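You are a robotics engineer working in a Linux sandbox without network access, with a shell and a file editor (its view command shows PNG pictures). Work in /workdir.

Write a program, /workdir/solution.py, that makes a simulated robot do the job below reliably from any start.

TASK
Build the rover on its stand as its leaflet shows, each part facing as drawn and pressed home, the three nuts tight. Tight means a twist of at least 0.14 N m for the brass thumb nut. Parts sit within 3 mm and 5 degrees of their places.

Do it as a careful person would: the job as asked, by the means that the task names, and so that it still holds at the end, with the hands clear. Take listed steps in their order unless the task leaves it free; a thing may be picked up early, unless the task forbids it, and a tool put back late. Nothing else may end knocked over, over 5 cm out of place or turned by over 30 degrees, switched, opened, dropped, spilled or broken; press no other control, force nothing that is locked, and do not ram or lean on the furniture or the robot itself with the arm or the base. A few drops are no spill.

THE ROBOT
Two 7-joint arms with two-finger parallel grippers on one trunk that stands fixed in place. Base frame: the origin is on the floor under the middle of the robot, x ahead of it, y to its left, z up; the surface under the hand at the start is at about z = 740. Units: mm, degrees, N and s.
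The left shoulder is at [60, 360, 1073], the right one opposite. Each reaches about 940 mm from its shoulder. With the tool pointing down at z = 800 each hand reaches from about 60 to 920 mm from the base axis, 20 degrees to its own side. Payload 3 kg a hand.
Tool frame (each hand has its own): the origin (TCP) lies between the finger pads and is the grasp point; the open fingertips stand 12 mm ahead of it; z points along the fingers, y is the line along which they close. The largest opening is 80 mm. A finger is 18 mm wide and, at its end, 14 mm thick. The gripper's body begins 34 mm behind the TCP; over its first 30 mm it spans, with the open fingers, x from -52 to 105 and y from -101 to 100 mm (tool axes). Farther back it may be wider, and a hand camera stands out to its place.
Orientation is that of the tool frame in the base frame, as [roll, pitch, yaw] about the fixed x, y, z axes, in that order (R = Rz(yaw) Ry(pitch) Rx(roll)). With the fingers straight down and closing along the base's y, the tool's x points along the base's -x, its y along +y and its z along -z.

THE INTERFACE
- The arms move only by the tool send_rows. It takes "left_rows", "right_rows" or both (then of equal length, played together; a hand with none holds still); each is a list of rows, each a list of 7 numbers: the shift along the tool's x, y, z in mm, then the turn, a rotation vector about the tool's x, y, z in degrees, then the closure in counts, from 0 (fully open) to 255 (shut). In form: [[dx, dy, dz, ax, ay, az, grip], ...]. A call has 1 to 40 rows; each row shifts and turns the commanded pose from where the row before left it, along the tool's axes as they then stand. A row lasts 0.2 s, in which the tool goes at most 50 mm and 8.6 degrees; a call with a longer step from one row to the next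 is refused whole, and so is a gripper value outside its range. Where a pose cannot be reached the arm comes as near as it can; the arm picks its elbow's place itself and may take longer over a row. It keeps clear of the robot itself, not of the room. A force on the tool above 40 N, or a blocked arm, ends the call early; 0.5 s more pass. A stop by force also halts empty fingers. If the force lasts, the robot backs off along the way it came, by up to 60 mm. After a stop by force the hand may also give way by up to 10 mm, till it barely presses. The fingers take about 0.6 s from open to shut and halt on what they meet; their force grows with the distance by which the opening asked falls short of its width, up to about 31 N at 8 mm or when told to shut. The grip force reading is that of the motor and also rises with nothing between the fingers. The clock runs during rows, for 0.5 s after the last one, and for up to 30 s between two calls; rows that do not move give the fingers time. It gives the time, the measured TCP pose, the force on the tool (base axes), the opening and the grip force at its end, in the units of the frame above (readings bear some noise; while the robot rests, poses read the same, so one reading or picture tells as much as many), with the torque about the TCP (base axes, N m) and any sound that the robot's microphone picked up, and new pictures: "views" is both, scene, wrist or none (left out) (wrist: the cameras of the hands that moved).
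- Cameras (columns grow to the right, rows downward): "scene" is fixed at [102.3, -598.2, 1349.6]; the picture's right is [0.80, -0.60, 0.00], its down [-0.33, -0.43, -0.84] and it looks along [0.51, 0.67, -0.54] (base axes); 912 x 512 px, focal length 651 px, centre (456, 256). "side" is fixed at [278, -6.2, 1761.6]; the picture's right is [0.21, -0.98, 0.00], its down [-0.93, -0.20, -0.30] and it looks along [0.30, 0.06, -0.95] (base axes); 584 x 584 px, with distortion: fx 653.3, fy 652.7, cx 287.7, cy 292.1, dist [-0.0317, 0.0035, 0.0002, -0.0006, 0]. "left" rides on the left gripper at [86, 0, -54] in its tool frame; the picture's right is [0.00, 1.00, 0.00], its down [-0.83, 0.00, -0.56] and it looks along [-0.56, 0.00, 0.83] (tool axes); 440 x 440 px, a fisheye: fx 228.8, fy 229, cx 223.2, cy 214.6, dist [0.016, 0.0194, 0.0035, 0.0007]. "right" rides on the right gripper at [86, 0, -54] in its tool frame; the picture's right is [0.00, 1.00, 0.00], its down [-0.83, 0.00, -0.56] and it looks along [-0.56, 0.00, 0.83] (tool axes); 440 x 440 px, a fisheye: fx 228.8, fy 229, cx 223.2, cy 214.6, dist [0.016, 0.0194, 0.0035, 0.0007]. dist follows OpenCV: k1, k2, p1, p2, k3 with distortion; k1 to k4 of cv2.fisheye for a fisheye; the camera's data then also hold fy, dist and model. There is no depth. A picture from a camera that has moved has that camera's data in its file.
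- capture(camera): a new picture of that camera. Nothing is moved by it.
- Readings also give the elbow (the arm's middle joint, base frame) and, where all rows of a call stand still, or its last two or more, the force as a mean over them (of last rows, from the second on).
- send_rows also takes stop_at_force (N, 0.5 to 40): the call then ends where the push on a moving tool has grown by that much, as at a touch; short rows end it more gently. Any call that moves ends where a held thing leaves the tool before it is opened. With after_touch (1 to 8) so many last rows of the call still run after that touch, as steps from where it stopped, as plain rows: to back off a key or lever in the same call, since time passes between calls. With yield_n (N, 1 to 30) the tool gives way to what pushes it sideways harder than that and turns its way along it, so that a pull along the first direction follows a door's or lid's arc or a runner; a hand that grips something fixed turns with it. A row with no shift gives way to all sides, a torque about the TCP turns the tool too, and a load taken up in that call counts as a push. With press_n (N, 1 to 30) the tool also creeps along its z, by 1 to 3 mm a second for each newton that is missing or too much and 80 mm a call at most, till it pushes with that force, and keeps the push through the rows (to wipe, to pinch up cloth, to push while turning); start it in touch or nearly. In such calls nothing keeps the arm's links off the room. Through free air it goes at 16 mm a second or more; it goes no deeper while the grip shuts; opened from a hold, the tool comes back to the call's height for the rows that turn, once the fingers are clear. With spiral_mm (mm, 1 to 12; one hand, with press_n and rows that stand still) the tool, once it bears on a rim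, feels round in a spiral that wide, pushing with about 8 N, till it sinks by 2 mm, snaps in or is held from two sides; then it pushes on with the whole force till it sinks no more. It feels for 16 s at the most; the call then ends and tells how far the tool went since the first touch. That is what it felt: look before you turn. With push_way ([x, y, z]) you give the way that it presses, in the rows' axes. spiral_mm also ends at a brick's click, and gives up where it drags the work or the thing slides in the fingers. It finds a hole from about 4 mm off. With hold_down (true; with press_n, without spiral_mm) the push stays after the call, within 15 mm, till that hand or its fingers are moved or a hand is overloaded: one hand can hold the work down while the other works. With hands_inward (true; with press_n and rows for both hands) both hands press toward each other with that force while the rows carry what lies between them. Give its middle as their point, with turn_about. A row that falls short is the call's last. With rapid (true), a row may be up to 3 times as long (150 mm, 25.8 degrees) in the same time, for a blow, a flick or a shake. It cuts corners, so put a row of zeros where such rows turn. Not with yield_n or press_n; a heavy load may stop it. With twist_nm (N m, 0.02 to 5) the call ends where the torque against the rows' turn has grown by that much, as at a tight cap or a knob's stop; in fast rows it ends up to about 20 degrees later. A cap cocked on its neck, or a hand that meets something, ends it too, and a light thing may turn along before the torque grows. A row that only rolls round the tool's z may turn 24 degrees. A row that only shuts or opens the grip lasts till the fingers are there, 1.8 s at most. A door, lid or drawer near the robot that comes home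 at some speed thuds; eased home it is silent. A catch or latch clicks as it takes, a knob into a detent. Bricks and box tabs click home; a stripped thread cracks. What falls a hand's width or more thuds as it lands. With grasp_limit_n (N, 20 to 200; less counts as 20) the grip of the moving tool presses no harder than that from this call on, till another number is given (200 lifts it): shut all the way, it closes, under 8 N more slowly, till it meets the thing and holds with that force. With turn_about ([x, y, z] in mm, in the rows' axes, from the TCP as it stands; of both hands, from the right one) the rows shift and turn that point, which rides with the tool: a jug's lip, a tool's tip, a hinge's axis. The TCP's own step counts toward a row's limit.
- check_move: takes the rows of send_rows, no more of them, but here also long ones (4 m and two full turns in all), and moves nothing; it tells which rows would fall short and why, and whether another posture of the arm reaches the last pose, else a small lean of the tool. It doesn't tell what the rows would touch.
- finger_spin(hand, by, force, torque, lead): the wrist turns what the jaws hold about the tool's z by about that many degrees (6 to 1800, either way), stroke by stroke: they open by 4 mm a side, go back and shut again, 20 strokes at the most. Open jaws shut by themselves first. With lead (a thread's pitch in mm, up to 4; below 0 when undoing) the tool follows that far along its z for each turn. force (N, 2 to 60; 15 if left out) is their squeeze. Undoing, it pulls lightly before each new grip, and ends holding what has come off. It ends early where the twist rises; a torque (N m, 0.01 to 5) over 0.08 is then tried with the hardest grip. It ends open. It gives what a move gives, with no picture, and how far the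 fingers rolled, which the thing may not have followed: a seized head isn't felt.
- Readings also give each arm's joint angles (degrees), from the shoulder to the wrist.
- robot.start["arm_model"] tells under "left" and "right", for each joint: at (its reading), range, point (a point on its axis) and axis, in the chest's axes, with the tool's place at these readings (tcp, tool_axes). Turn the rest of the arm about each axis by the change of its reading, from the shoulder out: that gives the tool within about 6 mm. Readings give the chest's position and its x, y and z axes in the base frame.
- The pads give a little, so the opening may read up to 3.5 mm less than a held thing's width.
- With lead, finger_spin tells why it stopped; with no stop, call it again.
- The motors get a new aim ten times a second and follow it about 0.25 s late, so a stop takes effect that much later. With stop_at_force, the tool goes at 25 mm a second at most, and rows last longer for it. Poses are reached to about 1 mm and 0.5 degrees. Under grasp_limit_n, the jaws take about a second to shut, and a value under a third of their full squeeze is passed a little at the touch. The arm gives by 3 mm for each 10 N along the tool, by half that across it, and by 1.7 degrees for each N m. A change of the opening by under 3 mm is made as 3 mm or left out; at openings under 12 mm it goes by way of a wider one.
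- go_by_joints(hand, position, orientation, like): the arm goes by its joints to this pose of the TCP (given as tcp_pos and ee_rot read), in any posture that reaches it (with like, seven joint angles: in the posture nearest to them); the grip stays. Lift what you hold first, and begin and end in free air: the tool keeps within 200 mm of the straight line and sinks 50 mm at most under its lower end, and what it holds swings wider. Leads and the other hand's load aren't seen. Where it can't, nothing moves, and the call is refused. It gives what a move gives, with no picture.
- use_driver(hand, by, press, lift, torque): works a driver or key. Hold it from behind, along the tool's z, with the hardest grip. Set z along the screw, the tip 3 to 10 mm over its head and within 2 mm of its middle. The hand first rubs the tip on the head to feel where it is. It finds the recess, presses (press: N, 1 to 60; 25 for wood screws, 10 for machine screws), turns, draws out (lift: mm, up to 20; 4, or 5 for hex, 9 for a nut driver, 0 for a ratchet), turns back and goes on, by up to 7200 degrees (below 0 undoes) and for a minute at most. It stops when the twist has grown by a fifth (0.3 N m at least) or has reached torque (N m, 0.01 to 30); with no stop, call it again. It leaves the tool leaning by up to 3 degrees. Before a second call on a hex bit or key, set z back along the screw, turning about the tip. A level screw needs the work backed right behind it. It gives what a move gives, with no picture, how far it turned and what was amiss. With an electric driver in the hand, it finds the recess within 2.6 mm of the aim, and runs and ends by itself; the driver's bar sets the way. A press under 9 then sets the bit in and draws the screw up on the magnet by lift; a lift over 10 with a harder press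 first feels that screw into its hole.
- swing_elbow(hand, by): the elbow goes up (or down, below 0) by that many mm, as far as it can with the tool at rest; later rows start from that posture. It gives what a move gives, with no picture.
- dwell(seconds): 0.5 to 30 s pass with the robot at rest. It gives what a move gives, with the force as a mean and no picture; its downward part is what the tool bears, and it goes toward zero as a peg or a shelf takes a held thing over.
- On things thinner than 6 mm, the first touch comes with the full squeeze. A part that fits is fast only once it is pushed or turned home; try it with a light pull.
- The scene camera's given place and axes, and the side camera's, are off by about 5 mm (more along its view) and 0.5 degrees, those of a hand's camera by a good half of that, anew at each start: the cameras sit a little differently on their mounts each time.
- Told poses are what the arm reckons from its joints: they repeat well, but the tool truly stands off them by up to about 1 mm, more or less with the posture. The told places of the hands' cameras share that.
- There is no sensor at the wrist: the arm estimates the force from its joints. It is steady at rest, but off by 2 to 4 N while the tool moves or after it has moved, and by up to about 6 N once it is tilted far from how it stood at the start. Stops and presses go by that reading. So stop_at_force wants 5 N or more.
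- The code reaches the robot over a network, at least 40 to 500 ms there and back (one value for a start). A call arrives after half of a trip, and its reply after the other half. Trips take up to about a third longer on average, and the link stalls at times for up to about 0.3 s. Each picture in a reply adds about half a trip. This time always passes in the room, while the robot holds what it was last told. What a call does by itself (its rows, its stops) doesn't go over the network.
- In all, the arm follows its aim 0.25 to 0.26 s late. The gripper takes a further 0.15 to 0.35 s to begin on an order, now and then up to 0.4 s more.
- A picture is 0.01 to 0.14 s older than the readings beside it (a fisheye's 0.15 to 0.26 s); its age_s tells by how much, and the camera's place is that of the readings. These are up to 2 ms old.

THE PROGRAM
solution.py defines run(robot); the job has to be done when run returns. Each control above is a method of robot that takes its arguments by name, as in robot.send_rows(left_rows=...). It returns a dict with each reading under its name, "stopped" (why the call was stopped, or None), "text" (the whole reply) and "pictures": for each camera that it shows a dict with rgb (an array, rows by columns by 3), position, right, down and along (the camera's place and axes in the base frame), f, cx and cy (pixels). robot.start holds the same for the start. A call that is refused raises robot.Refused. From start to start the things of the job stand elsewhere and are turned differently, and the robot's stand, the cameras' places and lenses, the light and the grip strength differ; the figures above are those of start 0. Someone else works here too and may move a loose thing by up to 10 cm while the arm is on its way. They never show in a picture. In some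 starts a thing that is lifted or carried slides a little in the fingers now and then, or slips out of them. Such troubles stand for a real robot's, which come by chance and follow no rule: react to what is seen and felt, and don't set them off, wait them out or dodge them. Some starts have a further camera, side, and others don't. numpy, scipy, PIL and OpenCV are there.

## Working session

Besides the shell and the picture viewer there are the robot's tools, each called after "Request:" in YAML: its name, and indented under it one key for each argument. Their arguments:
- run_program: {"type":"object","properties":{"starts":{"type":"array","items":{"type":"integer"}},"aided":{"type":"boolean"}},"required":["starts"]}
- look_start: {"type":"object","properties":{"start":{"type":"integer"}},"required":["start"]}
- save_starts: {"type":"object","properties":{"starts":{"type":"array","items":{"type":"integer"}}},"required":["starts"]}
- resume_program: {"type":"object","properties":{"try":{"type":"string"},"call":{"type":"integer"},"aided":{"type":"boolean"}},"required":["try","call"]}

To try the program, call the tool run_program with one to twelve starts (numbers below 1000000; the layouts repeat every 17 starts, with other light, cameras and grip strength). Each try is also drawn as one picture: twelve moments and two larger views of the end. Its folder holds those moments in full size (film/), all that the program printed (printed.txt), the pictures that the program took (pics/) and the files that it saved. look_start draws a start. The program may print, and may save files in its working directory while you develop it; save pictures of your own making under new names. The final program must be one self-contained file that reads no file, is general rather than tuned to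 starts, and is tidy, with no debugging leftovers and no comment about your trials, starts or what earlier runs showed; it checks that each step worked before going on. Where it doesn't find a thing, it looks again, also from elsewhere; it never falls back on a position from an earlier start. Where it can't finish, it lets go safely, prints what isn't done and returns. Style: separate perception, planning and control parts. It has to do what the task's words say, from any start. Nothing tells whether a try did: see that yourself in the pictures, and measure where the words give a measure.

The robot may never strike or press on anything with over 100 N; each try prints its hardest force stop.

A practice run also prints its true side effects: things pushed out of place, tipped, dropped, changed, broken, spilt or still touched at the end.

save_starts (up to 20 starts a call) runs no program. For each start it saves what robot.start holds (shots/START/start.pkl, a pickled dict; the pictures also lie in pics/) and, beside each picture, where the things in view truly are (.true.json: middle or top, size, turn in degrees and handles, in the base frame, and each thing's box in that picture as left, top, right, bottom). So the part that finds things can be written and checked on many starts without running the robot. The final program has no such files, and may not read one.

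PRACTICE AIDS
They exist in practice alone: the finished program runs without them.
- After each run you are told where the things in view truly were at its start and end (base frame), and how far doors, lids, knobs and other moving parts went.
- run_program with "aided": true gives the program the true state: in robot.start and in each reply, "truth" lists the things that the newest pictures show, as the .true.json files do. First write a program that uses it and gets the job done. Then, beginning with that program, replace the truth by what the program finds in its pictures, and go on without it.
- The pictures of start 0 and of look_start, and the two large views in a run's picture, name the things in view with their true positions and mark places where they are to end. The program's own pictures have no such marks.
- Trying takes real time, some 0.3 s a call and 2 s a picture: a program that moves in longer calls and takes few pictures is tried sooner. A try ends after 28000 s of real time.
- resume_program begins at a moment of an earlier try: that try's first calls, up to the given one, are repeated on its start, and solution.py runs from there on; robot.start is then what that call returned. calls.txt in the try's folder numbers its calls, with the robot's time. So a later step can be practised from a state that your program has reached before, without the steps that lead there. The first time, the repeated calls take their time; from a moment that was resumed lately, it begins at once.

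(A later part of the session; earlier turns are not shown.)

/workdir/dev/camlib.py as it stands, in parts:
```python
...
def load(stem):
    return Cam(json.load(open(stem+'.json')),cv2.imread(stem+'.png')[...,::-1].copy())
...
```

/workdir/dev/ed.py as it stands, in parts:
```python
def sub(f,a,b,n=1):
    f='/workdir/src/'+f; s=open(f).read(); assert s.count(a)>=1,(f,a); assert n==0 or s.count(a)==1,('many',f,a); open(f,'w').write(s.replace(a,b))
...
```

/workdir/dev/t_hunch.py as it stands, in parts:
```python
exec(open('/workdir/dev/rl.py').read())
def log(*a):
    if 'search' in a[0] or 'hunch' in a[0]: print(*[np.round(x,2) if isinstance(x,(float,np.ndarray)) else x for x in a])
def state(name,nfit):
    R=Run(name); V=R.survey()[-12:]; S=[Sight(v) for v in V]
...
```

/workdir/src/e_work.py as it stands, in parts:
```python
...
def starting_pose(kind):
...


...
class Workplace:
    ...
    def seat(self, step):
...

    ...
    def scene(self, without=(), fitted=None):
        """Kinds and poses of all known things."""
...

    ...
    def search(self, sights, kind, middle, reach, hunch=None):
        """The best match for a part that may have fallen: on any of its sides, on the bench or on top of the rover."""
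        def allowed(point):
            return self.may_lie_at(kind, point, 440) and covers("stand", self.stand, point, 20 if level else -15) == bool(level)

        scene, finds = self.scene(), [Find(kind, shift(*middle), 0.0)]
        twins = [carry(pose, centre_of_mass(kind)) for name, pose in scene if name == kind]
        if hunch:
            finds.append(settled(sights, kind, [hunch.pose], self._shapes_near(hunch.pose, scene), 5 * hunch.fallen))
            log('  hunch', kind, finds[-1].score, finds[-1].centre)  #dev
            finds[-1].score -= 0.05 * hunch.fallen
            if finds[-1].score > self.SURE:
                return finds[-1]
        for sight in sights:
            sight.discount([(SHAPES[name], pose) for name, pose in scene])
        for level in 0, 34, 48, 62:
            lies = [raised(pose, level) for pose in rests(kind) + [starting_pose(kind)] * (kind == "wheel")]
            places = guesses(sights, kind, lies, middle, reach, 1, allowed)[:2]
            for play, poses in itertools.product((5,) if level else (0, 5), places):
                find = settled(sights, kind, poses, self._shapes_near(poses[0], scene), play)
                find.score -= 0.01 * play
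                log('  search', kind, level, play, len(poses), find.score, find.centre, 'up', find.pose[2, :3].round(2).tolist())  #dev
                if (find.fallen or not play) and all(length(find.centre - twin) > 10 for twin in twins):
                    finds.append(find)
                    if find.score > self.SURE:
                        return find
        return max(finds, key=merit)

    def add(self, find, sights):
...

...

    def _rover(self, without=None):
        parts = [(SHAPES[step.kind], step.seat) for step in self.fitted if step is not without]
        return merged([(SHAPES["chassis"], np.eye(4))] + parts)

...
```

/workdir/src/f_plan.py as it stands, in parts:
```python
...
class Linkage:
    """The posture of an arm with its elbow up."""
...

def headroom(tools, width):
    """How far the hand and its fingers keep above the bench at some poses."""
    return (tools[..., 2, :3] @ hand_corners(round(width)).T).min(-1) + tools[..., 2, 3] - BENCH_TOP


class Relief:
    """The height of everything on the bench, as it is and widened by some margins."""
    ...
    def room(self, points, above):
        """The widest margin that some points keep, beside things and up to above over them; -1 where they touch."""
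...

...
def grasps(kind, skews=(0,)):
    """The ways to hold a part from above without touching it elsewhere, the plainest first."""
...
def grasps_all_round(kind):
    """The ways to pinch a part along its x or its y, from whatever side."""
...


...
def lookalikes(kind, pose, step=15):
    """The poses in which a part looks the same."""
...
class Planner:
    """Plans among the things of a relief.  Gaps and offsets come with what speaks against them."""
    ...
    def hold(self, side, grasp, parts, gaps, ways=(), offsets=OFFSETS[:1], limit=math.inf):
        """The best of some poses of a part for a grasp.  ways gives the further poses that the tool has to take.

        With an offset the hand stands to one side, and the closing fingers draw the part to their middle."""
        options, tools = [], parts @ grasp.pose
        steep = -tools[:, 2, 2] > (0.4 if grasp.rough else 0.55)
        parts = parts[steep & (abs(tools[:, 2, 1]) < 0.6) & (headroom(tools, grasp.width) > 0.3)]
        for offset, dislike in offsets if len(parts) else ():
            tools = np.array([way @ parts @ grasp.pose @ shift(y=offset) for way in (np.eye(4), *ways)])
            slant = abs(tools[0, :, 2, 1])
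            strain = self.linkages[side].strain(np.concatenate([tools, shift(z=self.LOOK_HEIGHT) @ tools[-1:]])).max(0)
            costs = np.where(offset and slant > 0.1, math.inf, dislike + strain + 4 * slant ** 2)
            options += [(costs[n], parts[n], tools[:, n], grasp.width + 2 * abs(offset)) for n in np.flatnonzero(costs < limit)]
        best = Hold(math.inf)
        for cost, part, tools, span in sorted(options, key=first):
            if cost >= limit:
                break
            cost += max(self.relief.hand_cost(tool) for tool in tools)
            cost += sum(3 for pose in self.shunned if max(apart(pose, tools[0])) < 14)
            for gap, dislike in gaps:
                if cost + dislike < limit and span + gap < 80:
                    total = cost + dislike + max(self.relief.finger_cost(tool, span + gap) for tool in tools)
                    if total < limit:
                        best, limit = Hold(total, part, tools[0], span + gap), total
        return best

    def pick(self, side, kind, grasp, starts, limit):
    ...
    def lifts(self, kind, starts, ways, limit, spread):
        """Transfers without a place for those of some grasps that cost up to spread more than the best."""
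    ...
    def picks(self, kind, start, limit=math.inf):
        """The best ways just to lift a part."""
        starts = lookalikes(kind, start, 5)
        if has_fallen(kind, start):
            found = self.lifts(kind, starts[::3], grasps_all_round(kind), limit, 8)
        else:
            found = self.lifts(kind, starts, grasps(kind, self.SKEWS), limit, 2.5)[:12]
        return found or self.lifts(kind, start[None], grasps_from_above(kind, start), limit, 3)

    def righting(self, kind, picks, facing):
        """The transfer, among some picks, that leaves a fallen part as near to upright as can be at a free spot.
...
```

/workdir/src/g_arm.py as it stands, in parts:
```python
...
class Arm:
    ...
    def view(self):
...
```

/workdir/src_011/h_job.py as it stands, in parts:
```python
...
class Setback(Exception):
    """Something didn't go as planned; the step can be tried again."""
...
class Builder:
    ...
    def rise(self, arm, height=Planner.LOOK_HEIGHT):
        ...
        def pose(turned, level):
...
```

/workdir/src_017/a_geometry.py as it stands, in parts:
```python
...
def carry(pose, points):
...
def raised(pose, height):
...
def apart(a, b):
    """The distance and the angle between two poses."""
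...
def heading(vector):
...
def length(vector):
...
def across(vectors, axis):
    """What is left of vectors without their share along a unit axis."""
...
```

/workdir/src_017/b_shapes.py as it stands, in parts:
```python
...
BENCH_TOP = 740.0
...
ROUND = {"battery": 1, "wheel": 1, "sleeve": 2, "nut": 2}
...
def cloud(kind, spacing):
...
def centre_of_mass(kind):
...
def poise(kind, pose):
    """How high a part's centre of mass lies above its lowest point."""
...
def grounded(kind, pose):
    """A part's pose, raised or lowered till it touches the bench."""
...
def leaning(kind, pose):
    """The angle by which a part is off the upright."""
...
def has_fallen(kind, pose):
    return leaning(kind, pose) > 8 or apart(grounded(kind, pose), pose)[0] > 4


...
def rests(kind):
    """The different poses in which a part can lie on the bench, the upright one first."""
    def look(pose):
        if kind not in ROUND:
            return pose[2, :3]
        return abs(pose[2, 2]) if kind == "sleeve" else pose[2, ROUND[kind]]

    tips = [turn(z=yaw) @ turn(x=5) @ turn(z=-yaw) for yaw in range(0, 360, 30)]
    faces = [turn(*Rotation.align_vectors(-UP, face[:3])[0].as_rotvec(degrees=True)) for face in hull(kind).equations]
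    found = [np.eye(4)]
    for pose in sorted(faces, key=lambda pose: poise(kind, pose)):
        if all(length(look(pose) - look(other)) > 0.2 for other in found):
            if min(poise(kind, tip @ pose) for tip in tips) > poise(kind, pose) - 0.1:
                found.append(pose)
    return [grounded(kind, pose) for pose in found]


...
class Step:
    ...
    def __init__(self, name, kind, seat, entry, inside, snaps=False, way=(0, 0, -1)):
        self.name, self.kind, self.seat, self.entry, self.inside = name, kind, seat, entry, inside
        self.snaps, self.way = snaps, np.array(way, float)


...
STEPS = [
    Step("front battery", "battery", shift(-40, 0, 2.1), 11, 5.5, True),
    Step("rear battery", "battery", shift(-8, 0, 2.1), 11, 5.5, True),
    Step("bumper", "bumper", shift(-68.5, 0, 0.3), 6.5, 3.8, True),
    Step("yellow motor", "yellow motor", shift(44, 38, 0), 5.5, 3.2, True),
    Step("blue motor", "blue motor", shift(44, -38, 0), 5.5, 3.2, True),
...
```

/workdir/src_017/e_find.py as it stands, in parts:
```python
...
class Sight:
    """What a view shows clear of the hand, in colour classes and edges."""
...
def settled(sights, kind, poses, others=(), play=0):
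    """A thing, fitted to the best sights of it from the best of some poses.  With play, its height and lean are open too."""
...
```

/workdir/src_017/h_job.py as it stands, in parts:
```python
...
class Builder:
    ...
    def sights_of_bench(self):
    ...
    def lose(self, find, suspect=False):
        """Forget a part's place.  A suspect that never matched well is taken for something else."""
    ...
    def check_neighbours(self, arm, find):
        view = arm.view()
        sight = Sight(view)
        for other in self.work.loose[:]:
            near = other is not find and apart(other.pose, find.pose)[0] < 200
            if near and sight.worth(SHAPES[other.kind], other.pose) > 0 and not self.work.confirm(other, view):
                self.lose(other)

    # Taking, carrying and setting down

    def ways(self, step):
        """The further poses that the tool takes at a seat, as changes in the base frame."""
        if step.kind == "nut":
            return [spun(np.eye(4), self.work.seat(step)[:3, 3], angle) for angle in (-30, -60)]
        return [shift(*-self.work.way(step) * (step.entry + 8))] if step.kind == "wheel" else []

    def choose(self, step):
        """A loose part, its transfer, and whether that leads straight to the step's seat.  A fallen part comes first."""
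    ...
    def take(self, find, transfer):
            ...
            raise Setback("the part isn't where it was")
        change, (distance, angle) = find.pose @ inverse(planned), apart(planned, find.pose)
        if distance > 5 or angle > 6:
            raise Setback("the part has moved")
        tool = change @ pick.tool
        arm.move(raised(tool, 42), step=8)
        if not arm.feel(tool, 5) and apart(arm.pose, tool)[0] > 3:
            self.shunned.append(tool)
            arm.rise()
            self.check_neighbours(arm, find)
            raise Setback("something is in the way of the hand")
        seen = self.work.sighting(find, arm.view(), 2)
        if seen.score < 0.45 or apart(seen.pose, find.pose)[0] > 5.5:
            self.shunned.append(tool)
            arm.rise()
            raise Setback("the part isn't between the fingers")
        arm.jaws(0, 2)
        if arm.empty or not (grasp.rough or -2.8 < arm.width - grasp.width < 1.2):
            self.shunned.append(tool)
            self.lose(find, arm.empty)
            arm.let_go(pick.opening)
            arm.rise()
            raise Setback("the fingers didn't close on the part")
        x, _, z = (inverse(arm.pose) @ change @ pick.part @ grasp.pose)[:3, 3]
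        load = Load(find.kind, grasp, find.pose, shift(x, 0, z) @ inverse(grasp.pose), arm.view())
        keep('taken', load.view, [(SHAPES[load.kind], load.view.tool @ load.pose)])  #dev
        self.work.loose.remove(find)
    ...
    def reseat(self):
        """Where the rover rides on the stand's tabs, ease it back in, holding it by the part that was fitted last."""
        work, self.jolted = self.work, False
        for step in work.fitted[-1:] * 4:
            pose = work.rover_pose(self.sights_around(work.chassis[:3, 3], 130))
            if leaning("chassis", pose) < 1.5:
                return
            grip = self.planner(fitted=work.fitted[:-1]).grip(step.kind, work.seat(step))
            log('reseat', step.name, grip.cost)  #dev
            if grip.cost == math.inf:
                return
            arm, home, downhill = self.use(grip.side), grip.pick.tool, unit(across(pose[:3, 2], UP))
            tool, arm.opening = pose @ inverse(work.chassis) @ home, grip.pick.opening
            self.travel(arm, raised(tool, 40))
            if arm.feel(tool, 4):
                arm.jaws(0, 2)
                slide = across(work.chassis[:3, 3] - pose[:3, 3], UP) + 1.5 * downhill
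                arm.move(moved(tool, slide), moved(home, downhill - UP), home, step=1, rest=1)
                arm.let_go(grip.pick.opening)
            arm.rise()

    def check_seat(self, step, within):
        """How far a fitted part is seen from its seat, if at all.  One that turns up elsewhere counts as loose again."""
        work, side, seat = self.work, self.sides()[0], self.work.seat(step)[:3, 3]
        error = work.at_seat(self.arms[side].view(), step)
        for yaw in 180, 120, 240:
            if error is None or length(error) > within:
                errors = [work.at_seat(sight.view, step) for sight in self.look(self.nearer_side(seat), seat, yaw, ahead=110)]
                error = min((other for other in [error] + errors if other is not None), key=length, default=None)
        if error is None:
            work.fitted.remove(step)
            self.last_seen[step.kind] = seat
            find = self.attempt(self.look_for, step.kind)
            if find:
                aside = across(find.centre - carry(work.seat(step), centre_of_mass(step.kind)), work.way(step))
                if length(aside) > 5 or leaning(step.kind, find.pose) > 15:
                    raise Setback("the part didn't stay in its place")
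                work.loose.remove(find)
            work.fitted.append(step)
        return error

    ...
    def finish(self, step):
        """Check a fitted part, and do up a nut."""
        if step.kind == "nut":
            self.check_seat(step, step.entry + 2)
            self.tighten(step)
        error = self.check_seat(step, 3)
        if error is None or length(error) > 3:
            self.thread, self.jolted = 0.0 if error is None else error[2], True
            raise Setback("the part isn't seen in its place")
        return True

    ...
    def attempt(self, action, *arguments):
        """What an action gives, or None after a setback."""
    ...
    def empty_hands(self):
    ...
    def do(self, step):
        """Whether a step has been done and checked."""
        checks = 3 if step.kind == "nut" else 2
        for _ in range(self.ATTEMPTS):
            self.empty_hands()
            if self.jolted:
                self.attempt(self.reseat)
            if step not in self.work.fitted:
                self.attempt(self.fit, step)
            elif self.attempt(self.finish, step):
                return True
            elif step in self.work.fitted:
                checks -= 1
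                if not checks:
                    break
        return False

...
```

```bash
cd /workdir; grep -h "seat deck" runs/01[2467]_*/log.txt | awk '{print $5}' | sort -n | tr '\n' ' '; grep -c "seat deck" runs/01[2467]_*/log.txt | grep -v ":[01]"; cat > /tmp/e.py <<'E'
exec(open('/workdir/dev/ed.py').read())
sub('b_shapes.py','''    return leaning(kind, pose) > 8 or apart(grounded(kind, pose), pose)[0] > 4
''','''    return leaning(kind, pose) > 8 or abs(carry(pose, centre_of_mass(kind))[2] - BENCH_TOP - poise(kind, np.eye(4))) > 4
''')
sub('e_work.py','''                find.score -= 0.01 * play
''','''                find.score -= (0.01 if find.fallen else 0.02) * play
''')
sub('e_work.py','''                if (find.fallen or not play) and all(length''','''                if all(length''')
sub('e_work.py','''    def _rover(self, without=None):''','''    def strays(self, find, step):
        """Whether a part that has been found lies clearly off a step's seat."""
        points = centre_of_mass(step.kind)[None] if step.kind in ROUND else cloud(step.kind, 12)
        offsets, way = carry(find.pose, points) - carry(self.seat(step), points), self.way(step)
        aside, along = np.linalg.norm(across(offsets, way), axis=1).mean(), abs(offsets @ way).mean()
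        log('strays', aside, along, leaning(step.kind, find.pose))  #dev
        return aside > 5 or along > (4.5 if step.lies_loose else step.entry + 4) or leaning(step.kind, find.pose) > 15

    def _rover(self, without=None):''')
sub('b_shapes.py','''        self.snaps, self.way = snaps, np.array(way, float)
''','''        self.snaps, self.lies_loose, self.way = snaps, not snaps and kind != "nut", np.array(way, float)
''')
sub('h_job.py','''        if error is None:
            work.fitted.remove(step)''','''        if error is None or (step.lies_loose and length(error) > within):
            work.fitted.remove(step)''')
sub('h_job.py','''                aside = across(find.centre - carry(work.seat(step), centre_of_mass(step.kind)), work.way(step))
                if length(aside) > 5 or leaning(step.kind, find.pose) > 15:
''','''                if work.strays(find, step):
''')
sub('h_job.py','''        error = self.check_seat(step, 3)
        if error is None or length(error) > 3:
''','''        within = 2 if step.kind == "deck" else 3
        error = self.check_seat(step, within)
        if error is None or length(error) > within:
''')
sub('h_job.py','leaning("chassis", pose) < 1.5','leaning("chassis", pose) < 1.25')
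E
python3 /tmp/e.py; cat > dev/t_deck.py <<'E'
exec(open('/workdir/dev/t_hunch.py').read().split("R,W=state")[0])
def log(*a):
    if a[0].strip() in('search','hunch','strays'): print(*[np.round(x,2) if isinstance(x,(float,np.ndarray)) else x for x in a])
R,W=state('017_start179',8)
for call in 761,778,797:
    rec=[r for r in R.R if r['label']=='rover' and r['call']==call][0]
    SS=[Sight(R.view(R.files[rec['pic']-1-k],24.4 if call==761 else 36.4)) for k in range(3)]
    f=W.search(SS,'deck',W.chassis[:3,3],190); print('==',f.score,f.centre,f.fallen,heading(f.pose[:3,0]),W.strays(f,STEPS[8]))
tr=time.time(); start=pickle.load(open('/workdir/shots/9/start.pkl','rb')); LK={s:Linkage(start,s) for s in('left','right')}
W.add(f,[]); picks=Planner(LK,Relief(W.bench,W.scene())).picks('deck',f.pose); t=Planner(LK,Relief(W.bench,W.scene([f]))).righting('deck',picks,0)
print(len(picks),t.cost,t.side,t.grasp.width,t.grasp.tilt,t.pick.opening,t.place.part.round(2),time.time()-tr)
E
python3 dev/t_deck.py
```

```text
0.47 0.55 0.57 0.57 0.58 0.58 0.60 0.62 0.64 0.64 0.64 0.67 0.68 0.68 0.70 0.71 0.72 0.73 0.78 0.78 0.80 0.81 0.82 0.87 0.90 0.90 0.91 0.91 0.91 0.92 0.94 0.95 0.95 0.95 0.96 0.96 0.97 0.97 0.97 0.98 0.98 0.98 1.01 1.01 1.01 1.02 1.02 1.04 1.04 1.22 1.22 1.22 1.22   search deck 34 5 5 0.54 [805.7   43.88 795.18] up [0.01, -0.08, -1.0]
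  search deck 48 5 5 0.86 [791.23  40.25 806.11] up [0.05, -0.13, -0.99]
  search deck 62 5 5 0.9 [791.04  39.73 810.5 ] up [0.06, 0.12, 0.99]
strays 9.5 8.76 7.84
== 0.9010117247991729 [791.04  39.73 810.5 ] True -3.094166372989218 True
  search deck 34 5 5 0.51 [802.99  37.53 800.01] up [-0.02, 0.07, -1.0]
  search deck 48 5 5 0.83 [790.89  38.41 807.86] up [0.01, -0.02, -1.0]
  search deck 62 5 5 0.86 [791.04  38.49 811.16] up [0.02, 0.01, 1.0]
strays 8.56 9.49 1.2
== 0.8579882862861268 [791.04  38.49 811.16] True -4.082294230469858 True
  search deck 34 5 5 0.54 [808.67  43.76 795.48] up [0.08, -0.01, -1.0]
  search deck 48 5 5 0.7 [795.32  39.48 806.65] up [-0.05, 0.1, -0.99]
  search deck 62 5 5 0.71 [790.21  38.19 809.54] up [0.03, 0.09, 1.0]
strays 8.56 7.85 5.66
== 0.7075173925215494 [790.21  38.19 809.54] True -3.661155438373255 True
15 6.48171919167108 left 58.499999046325684 0 74.49999904632568 [[  0.5   -0.86  -0.05 640.  ]
 [  0.87   0.5    0.03 131.  ]
 [ -0.    -0.05   1.   742.62]
 [  0.     0.     0.     1.  ]] 1.2070345878601074
```

```bash
cd /workdir; cat > /tmp/e.py <<'E'
exec(open('/workdir/dev/ed.py').read())
sub('f_plan.py','''        starts = lookalikes(kind, start, 5)
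        if has_fallen(kind, start):
            found = self.lifts(kind, starts[::3], grasps_all_round(kind), limit, 8)
        else:
            found = self.lifts(kind, starts, grasps(kind, self.SKEWS), limit, 2.5)[:12]
''','''        starts, found = lookalikes(kind, start, 5), []
        if leaning(kind, start) < 20:
            found = self.lifts(kind, starts, grasps(kind, self.SKEWS), limit, 2.5)[:12]
        if has_fallen(kind, start) and not found:
            found = self.lifts(kind, starts[::3], grasps_all_round(kind), limit, 8)
''')
sub('f_plan.py','''            options += [(costs[n], parts[n], tools[:, n], grasp.width + 2 * abs(offset)) for n in np.flatnonzero(costs < limit)]
''','''            options += [(costs[n], parts[n], tools[:, n], offset) for n in np.flatnonzero(costs < limit)]
''')
sub('f_plan.py','''        for cost, part, tools, span in sorted(options, key=first):
            if cost >= limit:
                break
''','''        for cost, part, tools, offset in sorted(options, key=first):
            if cost >= limit:
                break
            if offset and self.relief.room(carry(tools[0], lane(grasp.width, offset)), 0) < 0:
                continue
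            span = grasp.width + 2 * abs(offset)
''')
sub('f_plan.py','''def headroom(tools, width):''','''def lane(width, offset):
    """Points, level with the fingertips, of the way that is swept in closing on a part which lies off their middle."""
    ys = np.sign(offset) * (width / 2 + 2 + np.arange(-abs(offset), abs(offset), 3))
    return np.array([(x, y, 12) for x in (-9, 0, 9) for y in ys])


def headroom(tools, width):''')
sub('h_job.py','''        if arm.empty or not (grasp.rough or -2.8 < arm.width - grasp.width < 1.2):
''','''        least, most = (-math.inf, 5) if grasp.rough else (-2.8, 1.2)
        if arm.empty or not least < arm.width - grasp.width < most:
''')
sub('h_job.py','''            arm.rise()
            raise Setback("the fingers didn't close on the part")''','''            arm.rise()
            self.check_neighbours(arm, find)
            raise Setback("the fingers didn't close on the part")''')
sub('h_job.py','''    # Taking, carrying and setting down
''','''    def check_stock(self):
        """Look the bench over again for loose parts that have left their places."""
        sights = self.sights_of_bench()
        for find in self.work.loose[:]:
            seen = settled(sights, find.kind, [find.pose])
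            log('check stock', find.kind, seen.score, apart(seen.pose, find.pose)[0])  #dev
            if seen.score < self.work.LIKE or apart(seen.pose, find.pose)[0] > 5:
                self.lose(find)

    # Taking, carrying and setting down
''')
sub('h_job.py','''        for _ in range(self.ATTEMPTS):
            self.empty_hands()
            if self.jolted:
                self.attempt(self.reseat)
            if step not in self.work.fitted:
''','''        for count in range(self.ATTEMPTS):
            self.empty_hands()
            if self.jolted:
                self.attempt(self.reseat)
            if step not in self.work.fitted:
                if count % 5 == 4:
                    self.attempt(self.check_stock)
''')
sub('e_work.py','''        for level in 0, 34, 48, 62:
            lies = [raised(pose, level) for pose in rests(kind) + [starting_pose(kind)] * (kind == "wheel")]
''','''        sides = rests(kind)[:1 if kind == "deck" else None] + [starting_pose(kind)] * (kind == "wheel")
        for level in 0, 34, 48, 62:
            lies = [raised(pose, level) for pose in sides]
''')
E
python3 /tmp/e.py; python3 dev/t_deck.py | tail -12; cat dev/t_right.py | head -30; tail -n +25 /tmp/rand1.txt | grep -c ok;  tail -n +25 /tmp/rand1.txt | grep -v " ok"
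```

```text
== 0.8579882862861268 [791.04  38.49 811.16] True -4.082294230469858 True
  search deck 0 0 1 0.29 [869.15  30.22 743.68] up [-0.0, 0.0, 1.0]
  search deck 0 5 1 0.23 [866.38  28.72 752.01] up [-0.01, 0.13, 0.99]
  search deck 34 5 1 0.46 [803.85  31.07 788.93] up [0.08, -0.06, 1.0]
  search deck 48 5 3 0.42 [803.37  33.45 795.95] up [-0.0, 0.02, 1.0]
  search deck 62 5 1 0.92 [790.99  38.58 810.3 ] up [0.05, 0.13, 0.99]
strays 8.84 8.58 7.88
== 0.9193024495209101 [790.99  38.58 810.3 ] True -5.417644624852529 True
12 1.9801037051227404 right 20 -12 36 [[   0.5    -0.87    0.    770.  ]
 [   0.87    0.5     0.   -209.  ]
 [   0.     -0.      1.    740.05]
 [   0.      0.      0.      1.  ]] 1.0309107303619385
exec(open('/workdir/dev/t_plan.py').read().split('for st in [int')[0])
print([(k,len(grasps(k,Planner.SKEWS)),sorted({round(heading(g.pose[:3,1])) for g in grasps(k,Planner.SKEWS) if g.tilt==0})) for k in ('bumper','yellow motor','driver','sensor','battery')])
rng=np.random.default_rng(int(sys.argv[1]))
def settle3(kind,pose):
    R=placed(pose,(0,0,0))
    for it in range(400):
        o=[turn(z=y)@turn(x=1.5)@turn(z=-y)@R for y in range(0,360,20)]; b=min(o,key=lambda p:poise(kind,p))
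        if poise(kind,b)>poise(kind,R)-1e-3: break
        R=b
    c=carry(pose,centre_of_mass(kind)); R=moved(R,c-carry(R,centre_of_mass(kind))); return grounded(kind,R)
for kind in sys.argv[2:] or PINCHES:
    t=time.time(); print(kind,len(grasps_all_round(kind)),f'{time.time()-t:.1f}s')
    for rest in rests(kind)[1:]:
        st=int(rng.choice([0,1,3,5,6,10,11,15,16])); C,T,B,fixed=world(st); T=[x for x in T if rng.random()<.6]
        R0=Relief(B,fixed+T)
        while True:
            p=shift(C[0,3]+rng.uniform(-200,100),C[1,3]+rng.uniform(-280,280))@turn(z=rng.uniform(0,360))@rest
            if R0.room(carry(p,cloud(kind,4))+5*UP,1)>=4: break
        out=f'  up {rest[2,:3].round(1)} at {p[:2,3].round()}:'; t=time.time()
        for n in range(10):
            picks=Planner(LK,Relief(B,fixed+T+[(kind,p)])).picks(kind,p)
            tr=Planner(LK,R0).righting(kind,picks,rng.integers(360))
            if tr.cost==math.inf: out+=f' NONE({len(picks)})'; break
            p=settle3(kind,tr.place.part)
            out+=f' [{tr.cost:.0f} w{tr.grasp.width:.0f} {angle_between(tr.pick.tool[:3,2],-UP):.0f}/{angle_between(tr.place.tool[:3,2],-UP):.0f} {leaning(kind,tr.place.part):.0f}>{leaning(kind,p):.0f}]'
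            if not has_fallen(kind,p): break
        print(out,f'{(time.time()-t)/(n+1):.1f}s')
91
```

```bash
cd /workdir; cat > /tmp/st.py <<'E'
import re,glob,numpy as np
for f in sorted(glob.glob('runs/01[12467]_*/log.txt')):
    if f[5:8]=='014' and int(f[14:17])%2==0: continue
    L=open(f).read().split('\n'); C=None
    for i,l in enumerate(L):
        m=re.search(r'\] chassis \[ *([-\d.]+) +([-\d.]+)',l)
        if m: C=np.array([float(m[1]),float(m[2])])
        m=re.search(r'\] take (.*?) \[ *([-\d.]+) +([-\d.]+)',l)
        if m: kind,src=m[1],np.array([float(m[2]),float(m[3])])
        if 'SETBACK the part slipped' in l or 'sits badly' in l:
            p=[re.search(r'\[ *([-\d.]+) +([-\d.]+) +([-\d.]+) *\] yaw',x) for x in L[max(0,i-5):i]]; p=[np.array(x.groups(),float) for x in p if x][-1]
            d=next((x for x in L[i:] if 'discover '+kind in x),''); m=re.search(r' ([\d.]+) \[ *([-\d.]+) +([-\d.]+) +([-\d.]+) *\] up (.*?\])',d)
            print(f[14:17],kind,'from',(src-C).round(),'hand',(p[:2]-C).round(),round(p[2]-740),'->',m and (m[1],(np.array([float(m[2]),float(m[3])])-C).round().tolist(),round(float(m[4])-740),m[5]))
E
python3 /tmp/st.py
```

```text
107 blue motor from [  92. -269.] hand [  94. -268.] 57 -> None
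108 battery from [-155.  148.] hand [-155.  147.] 53 -> None
108 deck from [ 62. 270.] hand [ 58. 274.] 104 -> None
127 bumper from [ 12. 316.] hand [-67.  -0.] 90 -> None
127 bumper from [ 12. 316.] hand [-27. 162.] 99 -> None
131 yellow motor from [-151.  -29.] hand [-172.  -10.] 50 -> None
143 nut from [ 124. -146.] hand [ 28. -78.] 101 -> ('0.96', [-2.0, -203.0], 11, '[0.8, 0.08, 0.6]')
145 yellow motor from [ 47. 150.] hand [-12. 136.] 95 -> ('1.01', [38.0, 136.0], 11, '[-0.0, -0.0, 1.0]')
149 sleeve from [110. -21.] hand [-24. -40.] 113 -> ('1.08', [91.0, 130.0], 14, '[0.0, -0.0, 1.0]')
156 battery from [-179.  265.] hand [-113.  163.] 125 -> ('1.03', [-121.0, 207.0], 7, '[0.0, 0.0, 1.0]')
160 driver from [130. -88.] hand [-154.   -3.] 123 -> ('1.07', [-111.0, -26.0], 10, '[-0.0, 0.0, -1.0]')
160 yellow motor from [-135.  306.] hand [-59. 192.] 102 -> ('1.01', [-30.0, 216.0], 11, '[0.0, 0.0, -1.0]')
160 sleeve from [-158. -238.] hand [-156. -237.] 61 -> ('1.07', [-144.0, -238.0], 7, '[1.0, 0.1, -0.0]')
161 bumper from [ 12. 316.] hand [ 12. 313.] 100 -> ('0.90', [74.0, 306.0], 6, '[0.0, 0.0, -1.0]')
161 nut from [-156. -242.] hand [-154. -241.] 55 -> ('1.20', [-162.0, -242.0], 9, '[0.0, -0.0, 1.0]')
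162 bumper from [ -0. 174.] hand [ -2. 164.] 98 -> ('1.02', [-2.0, 173.0], 11, '[0.0, -0.0, 1.0]')
162 yellow motor from [ 47. 150.] hand [-143.  100.] 94 -> ('1.03', [-139.0, 102.0], 11, '[0.0, -0.0, 1.0]')
167 yellow motor from [-171.   30.] hand [-171.   30.] 60 -> ('1.04', [-180.0, 42.0], 11, '[0.0, 0.0, 1.0]')
167 nut from [ -47. -120.] hand [58. -0.] 102 -> ('1.15', [-170.0, 131.0], 9, '[-0.0, -0.0, 1.0]')
167 nut from [ 116. -170.] hand [ 114. -170.] 54 -> ('1.11', [122.0, -186.0], 11, '[0.8, 0.08, 0.6]')
168 battery from [-136.  247.] hand [-142.  254.] 53 -> ('1.05', [-140.0, 254.0], 7, '[0.0, 0.0, 1.0]')
169 driver from [-159.  -47.] hand [-100.  -22.] 127 -> ('0.96', [-115.0, -30.0], 11, '[0.0, 0.0, 1.0]')
176 nut from [  44. -192.] hand [  44. -192.] 128 -> ('1.04', [59.0, -181.0], 11, '[1.0, 0.0, -0.0]')
176 nut from [-216.   77.] hand [-216.   76.] 54 -> ('1.14', [-197.0, 102.0], 6, '[-0.0, 0.0, -1.0]')
176 nut from [-197.  102.] hand [-172.    8.] 52 -> ('1.07', [-114.0, -55.0], 11, '[0.8, 0.08, 0.6]')
179 battery from [-147.  252.] hand [-57.  41.] 98 -> ('1.00', [-76.0, 96.0], 7, '[0.0, 0.0, 1.0]')
179 deck from [ 19. 221.] hand [10. 23.] 131 -> ('0.69', [-1.0, 111.0], 4, '[-0.0, 0.0, 1.0]')
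179 nut from [-192.  154.] hand [-124.  111.] 131 -> ('1.07', [-188.0, 212.0], 6, '[0.0, 0.0, -1.0]')
179 nut from [-170.   -1.] hand [ 16. 221.] 49 -> ('0.93', [-185.0, 270.0], 9, '[0.72, 0.21, 0.66]')
179 nut from [-161.  130.] hand [-169.  116.] 54 -> ('1.18', [-156.0, 136.0], 9, '[-0.0, -0.0, 1.0]')
179 nut from [-172.   61.] hand [-24.  41.] 101 -> ('1.12', [-23.0, 90.0], 6, '[-0.0, 0.0, -1.0]')
```

```bash
cd /workdir && ls && ls src dev && wc -l src/*.py solution.py && ls runs | tail -20
```

```text
dev
old
pics
runs
shots
solution.py
src
src_011
src_012
src_014
src_016
src_017
start0
dev:
__pycache__
ba0.py
build.py
cal0.npy
cal8.pkl
camlib.py
chassis.pkl
chassis2.pkl
chassis3.pkl
colours.pkl
ctl0.py
ctl1.py
ed.py
fit2.py
fit3.py
fit4.py
fit_chassis.py
fit_parts.py
lay.py
layouts.pkl
lg.sh
lib.py
logview.py
mont.py
names.py
o1.py
o2.py
rl.py
shapes0.py
t_b2.py
t_bench.py
t_bias.py
t_cal.py
t_cal2.py
t_cal3.py
t_cal4.py
t_cal5.py
t_cls.py
t_col.py
t_dbg.py
t_deck.py
t_dist.py
t_find.py
t_gap.py
t_gap2.py
t_hunch.py
t_knock.py
t_out.py
t_pick.py
t_plan.py
t_rand.py
t_res.py
t_right.py
t_rover.py
t_rover1.py
t_s1.py
t_seat.py
t_seat2.py
t_slide.py
t_st2.py
t_stock.py
t_stuck.py
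t_tw.py
t_w.py
true8_12.pkl
true8_13.pkl
true8_14.pkl
true8_2.pkl
true8_22.pkl
true8_4.pkl
true8_7.pkl
true8_8.pkl
true8_9.pkl
vw.py
x_drop.py
x_edge.py
x_nut.py
x_probe.py
x_tilt.py

src:
a_geometry.py
b_shapes.py
c_render.py
d_fit.py
e_find.py
e_work.py
f_plan.py
g_arm.py
h_job.py
z_dev.py
   112 src/a_geometry.py
   284 src/b_shapes.py
   208 src/c_render.py
   161 src/d_fit.py
   257 src/e_find.py
   207 src/e_work.py
   425 src/f_plan.py
   167 src/g_arm.py
   539 src/h_job.py
    22 src/z_dev.py
  2390 solution.py
  4772 total
016_start159
016_start160
016_start161
016_start162
016_start163
016_start164
016_start165
016_start166
017_start167
017_start168
017_start169
017_start170
017_start171
017_start172
017_start173
017_start174
017_start176
017_start179
017_start182
017_start189
```

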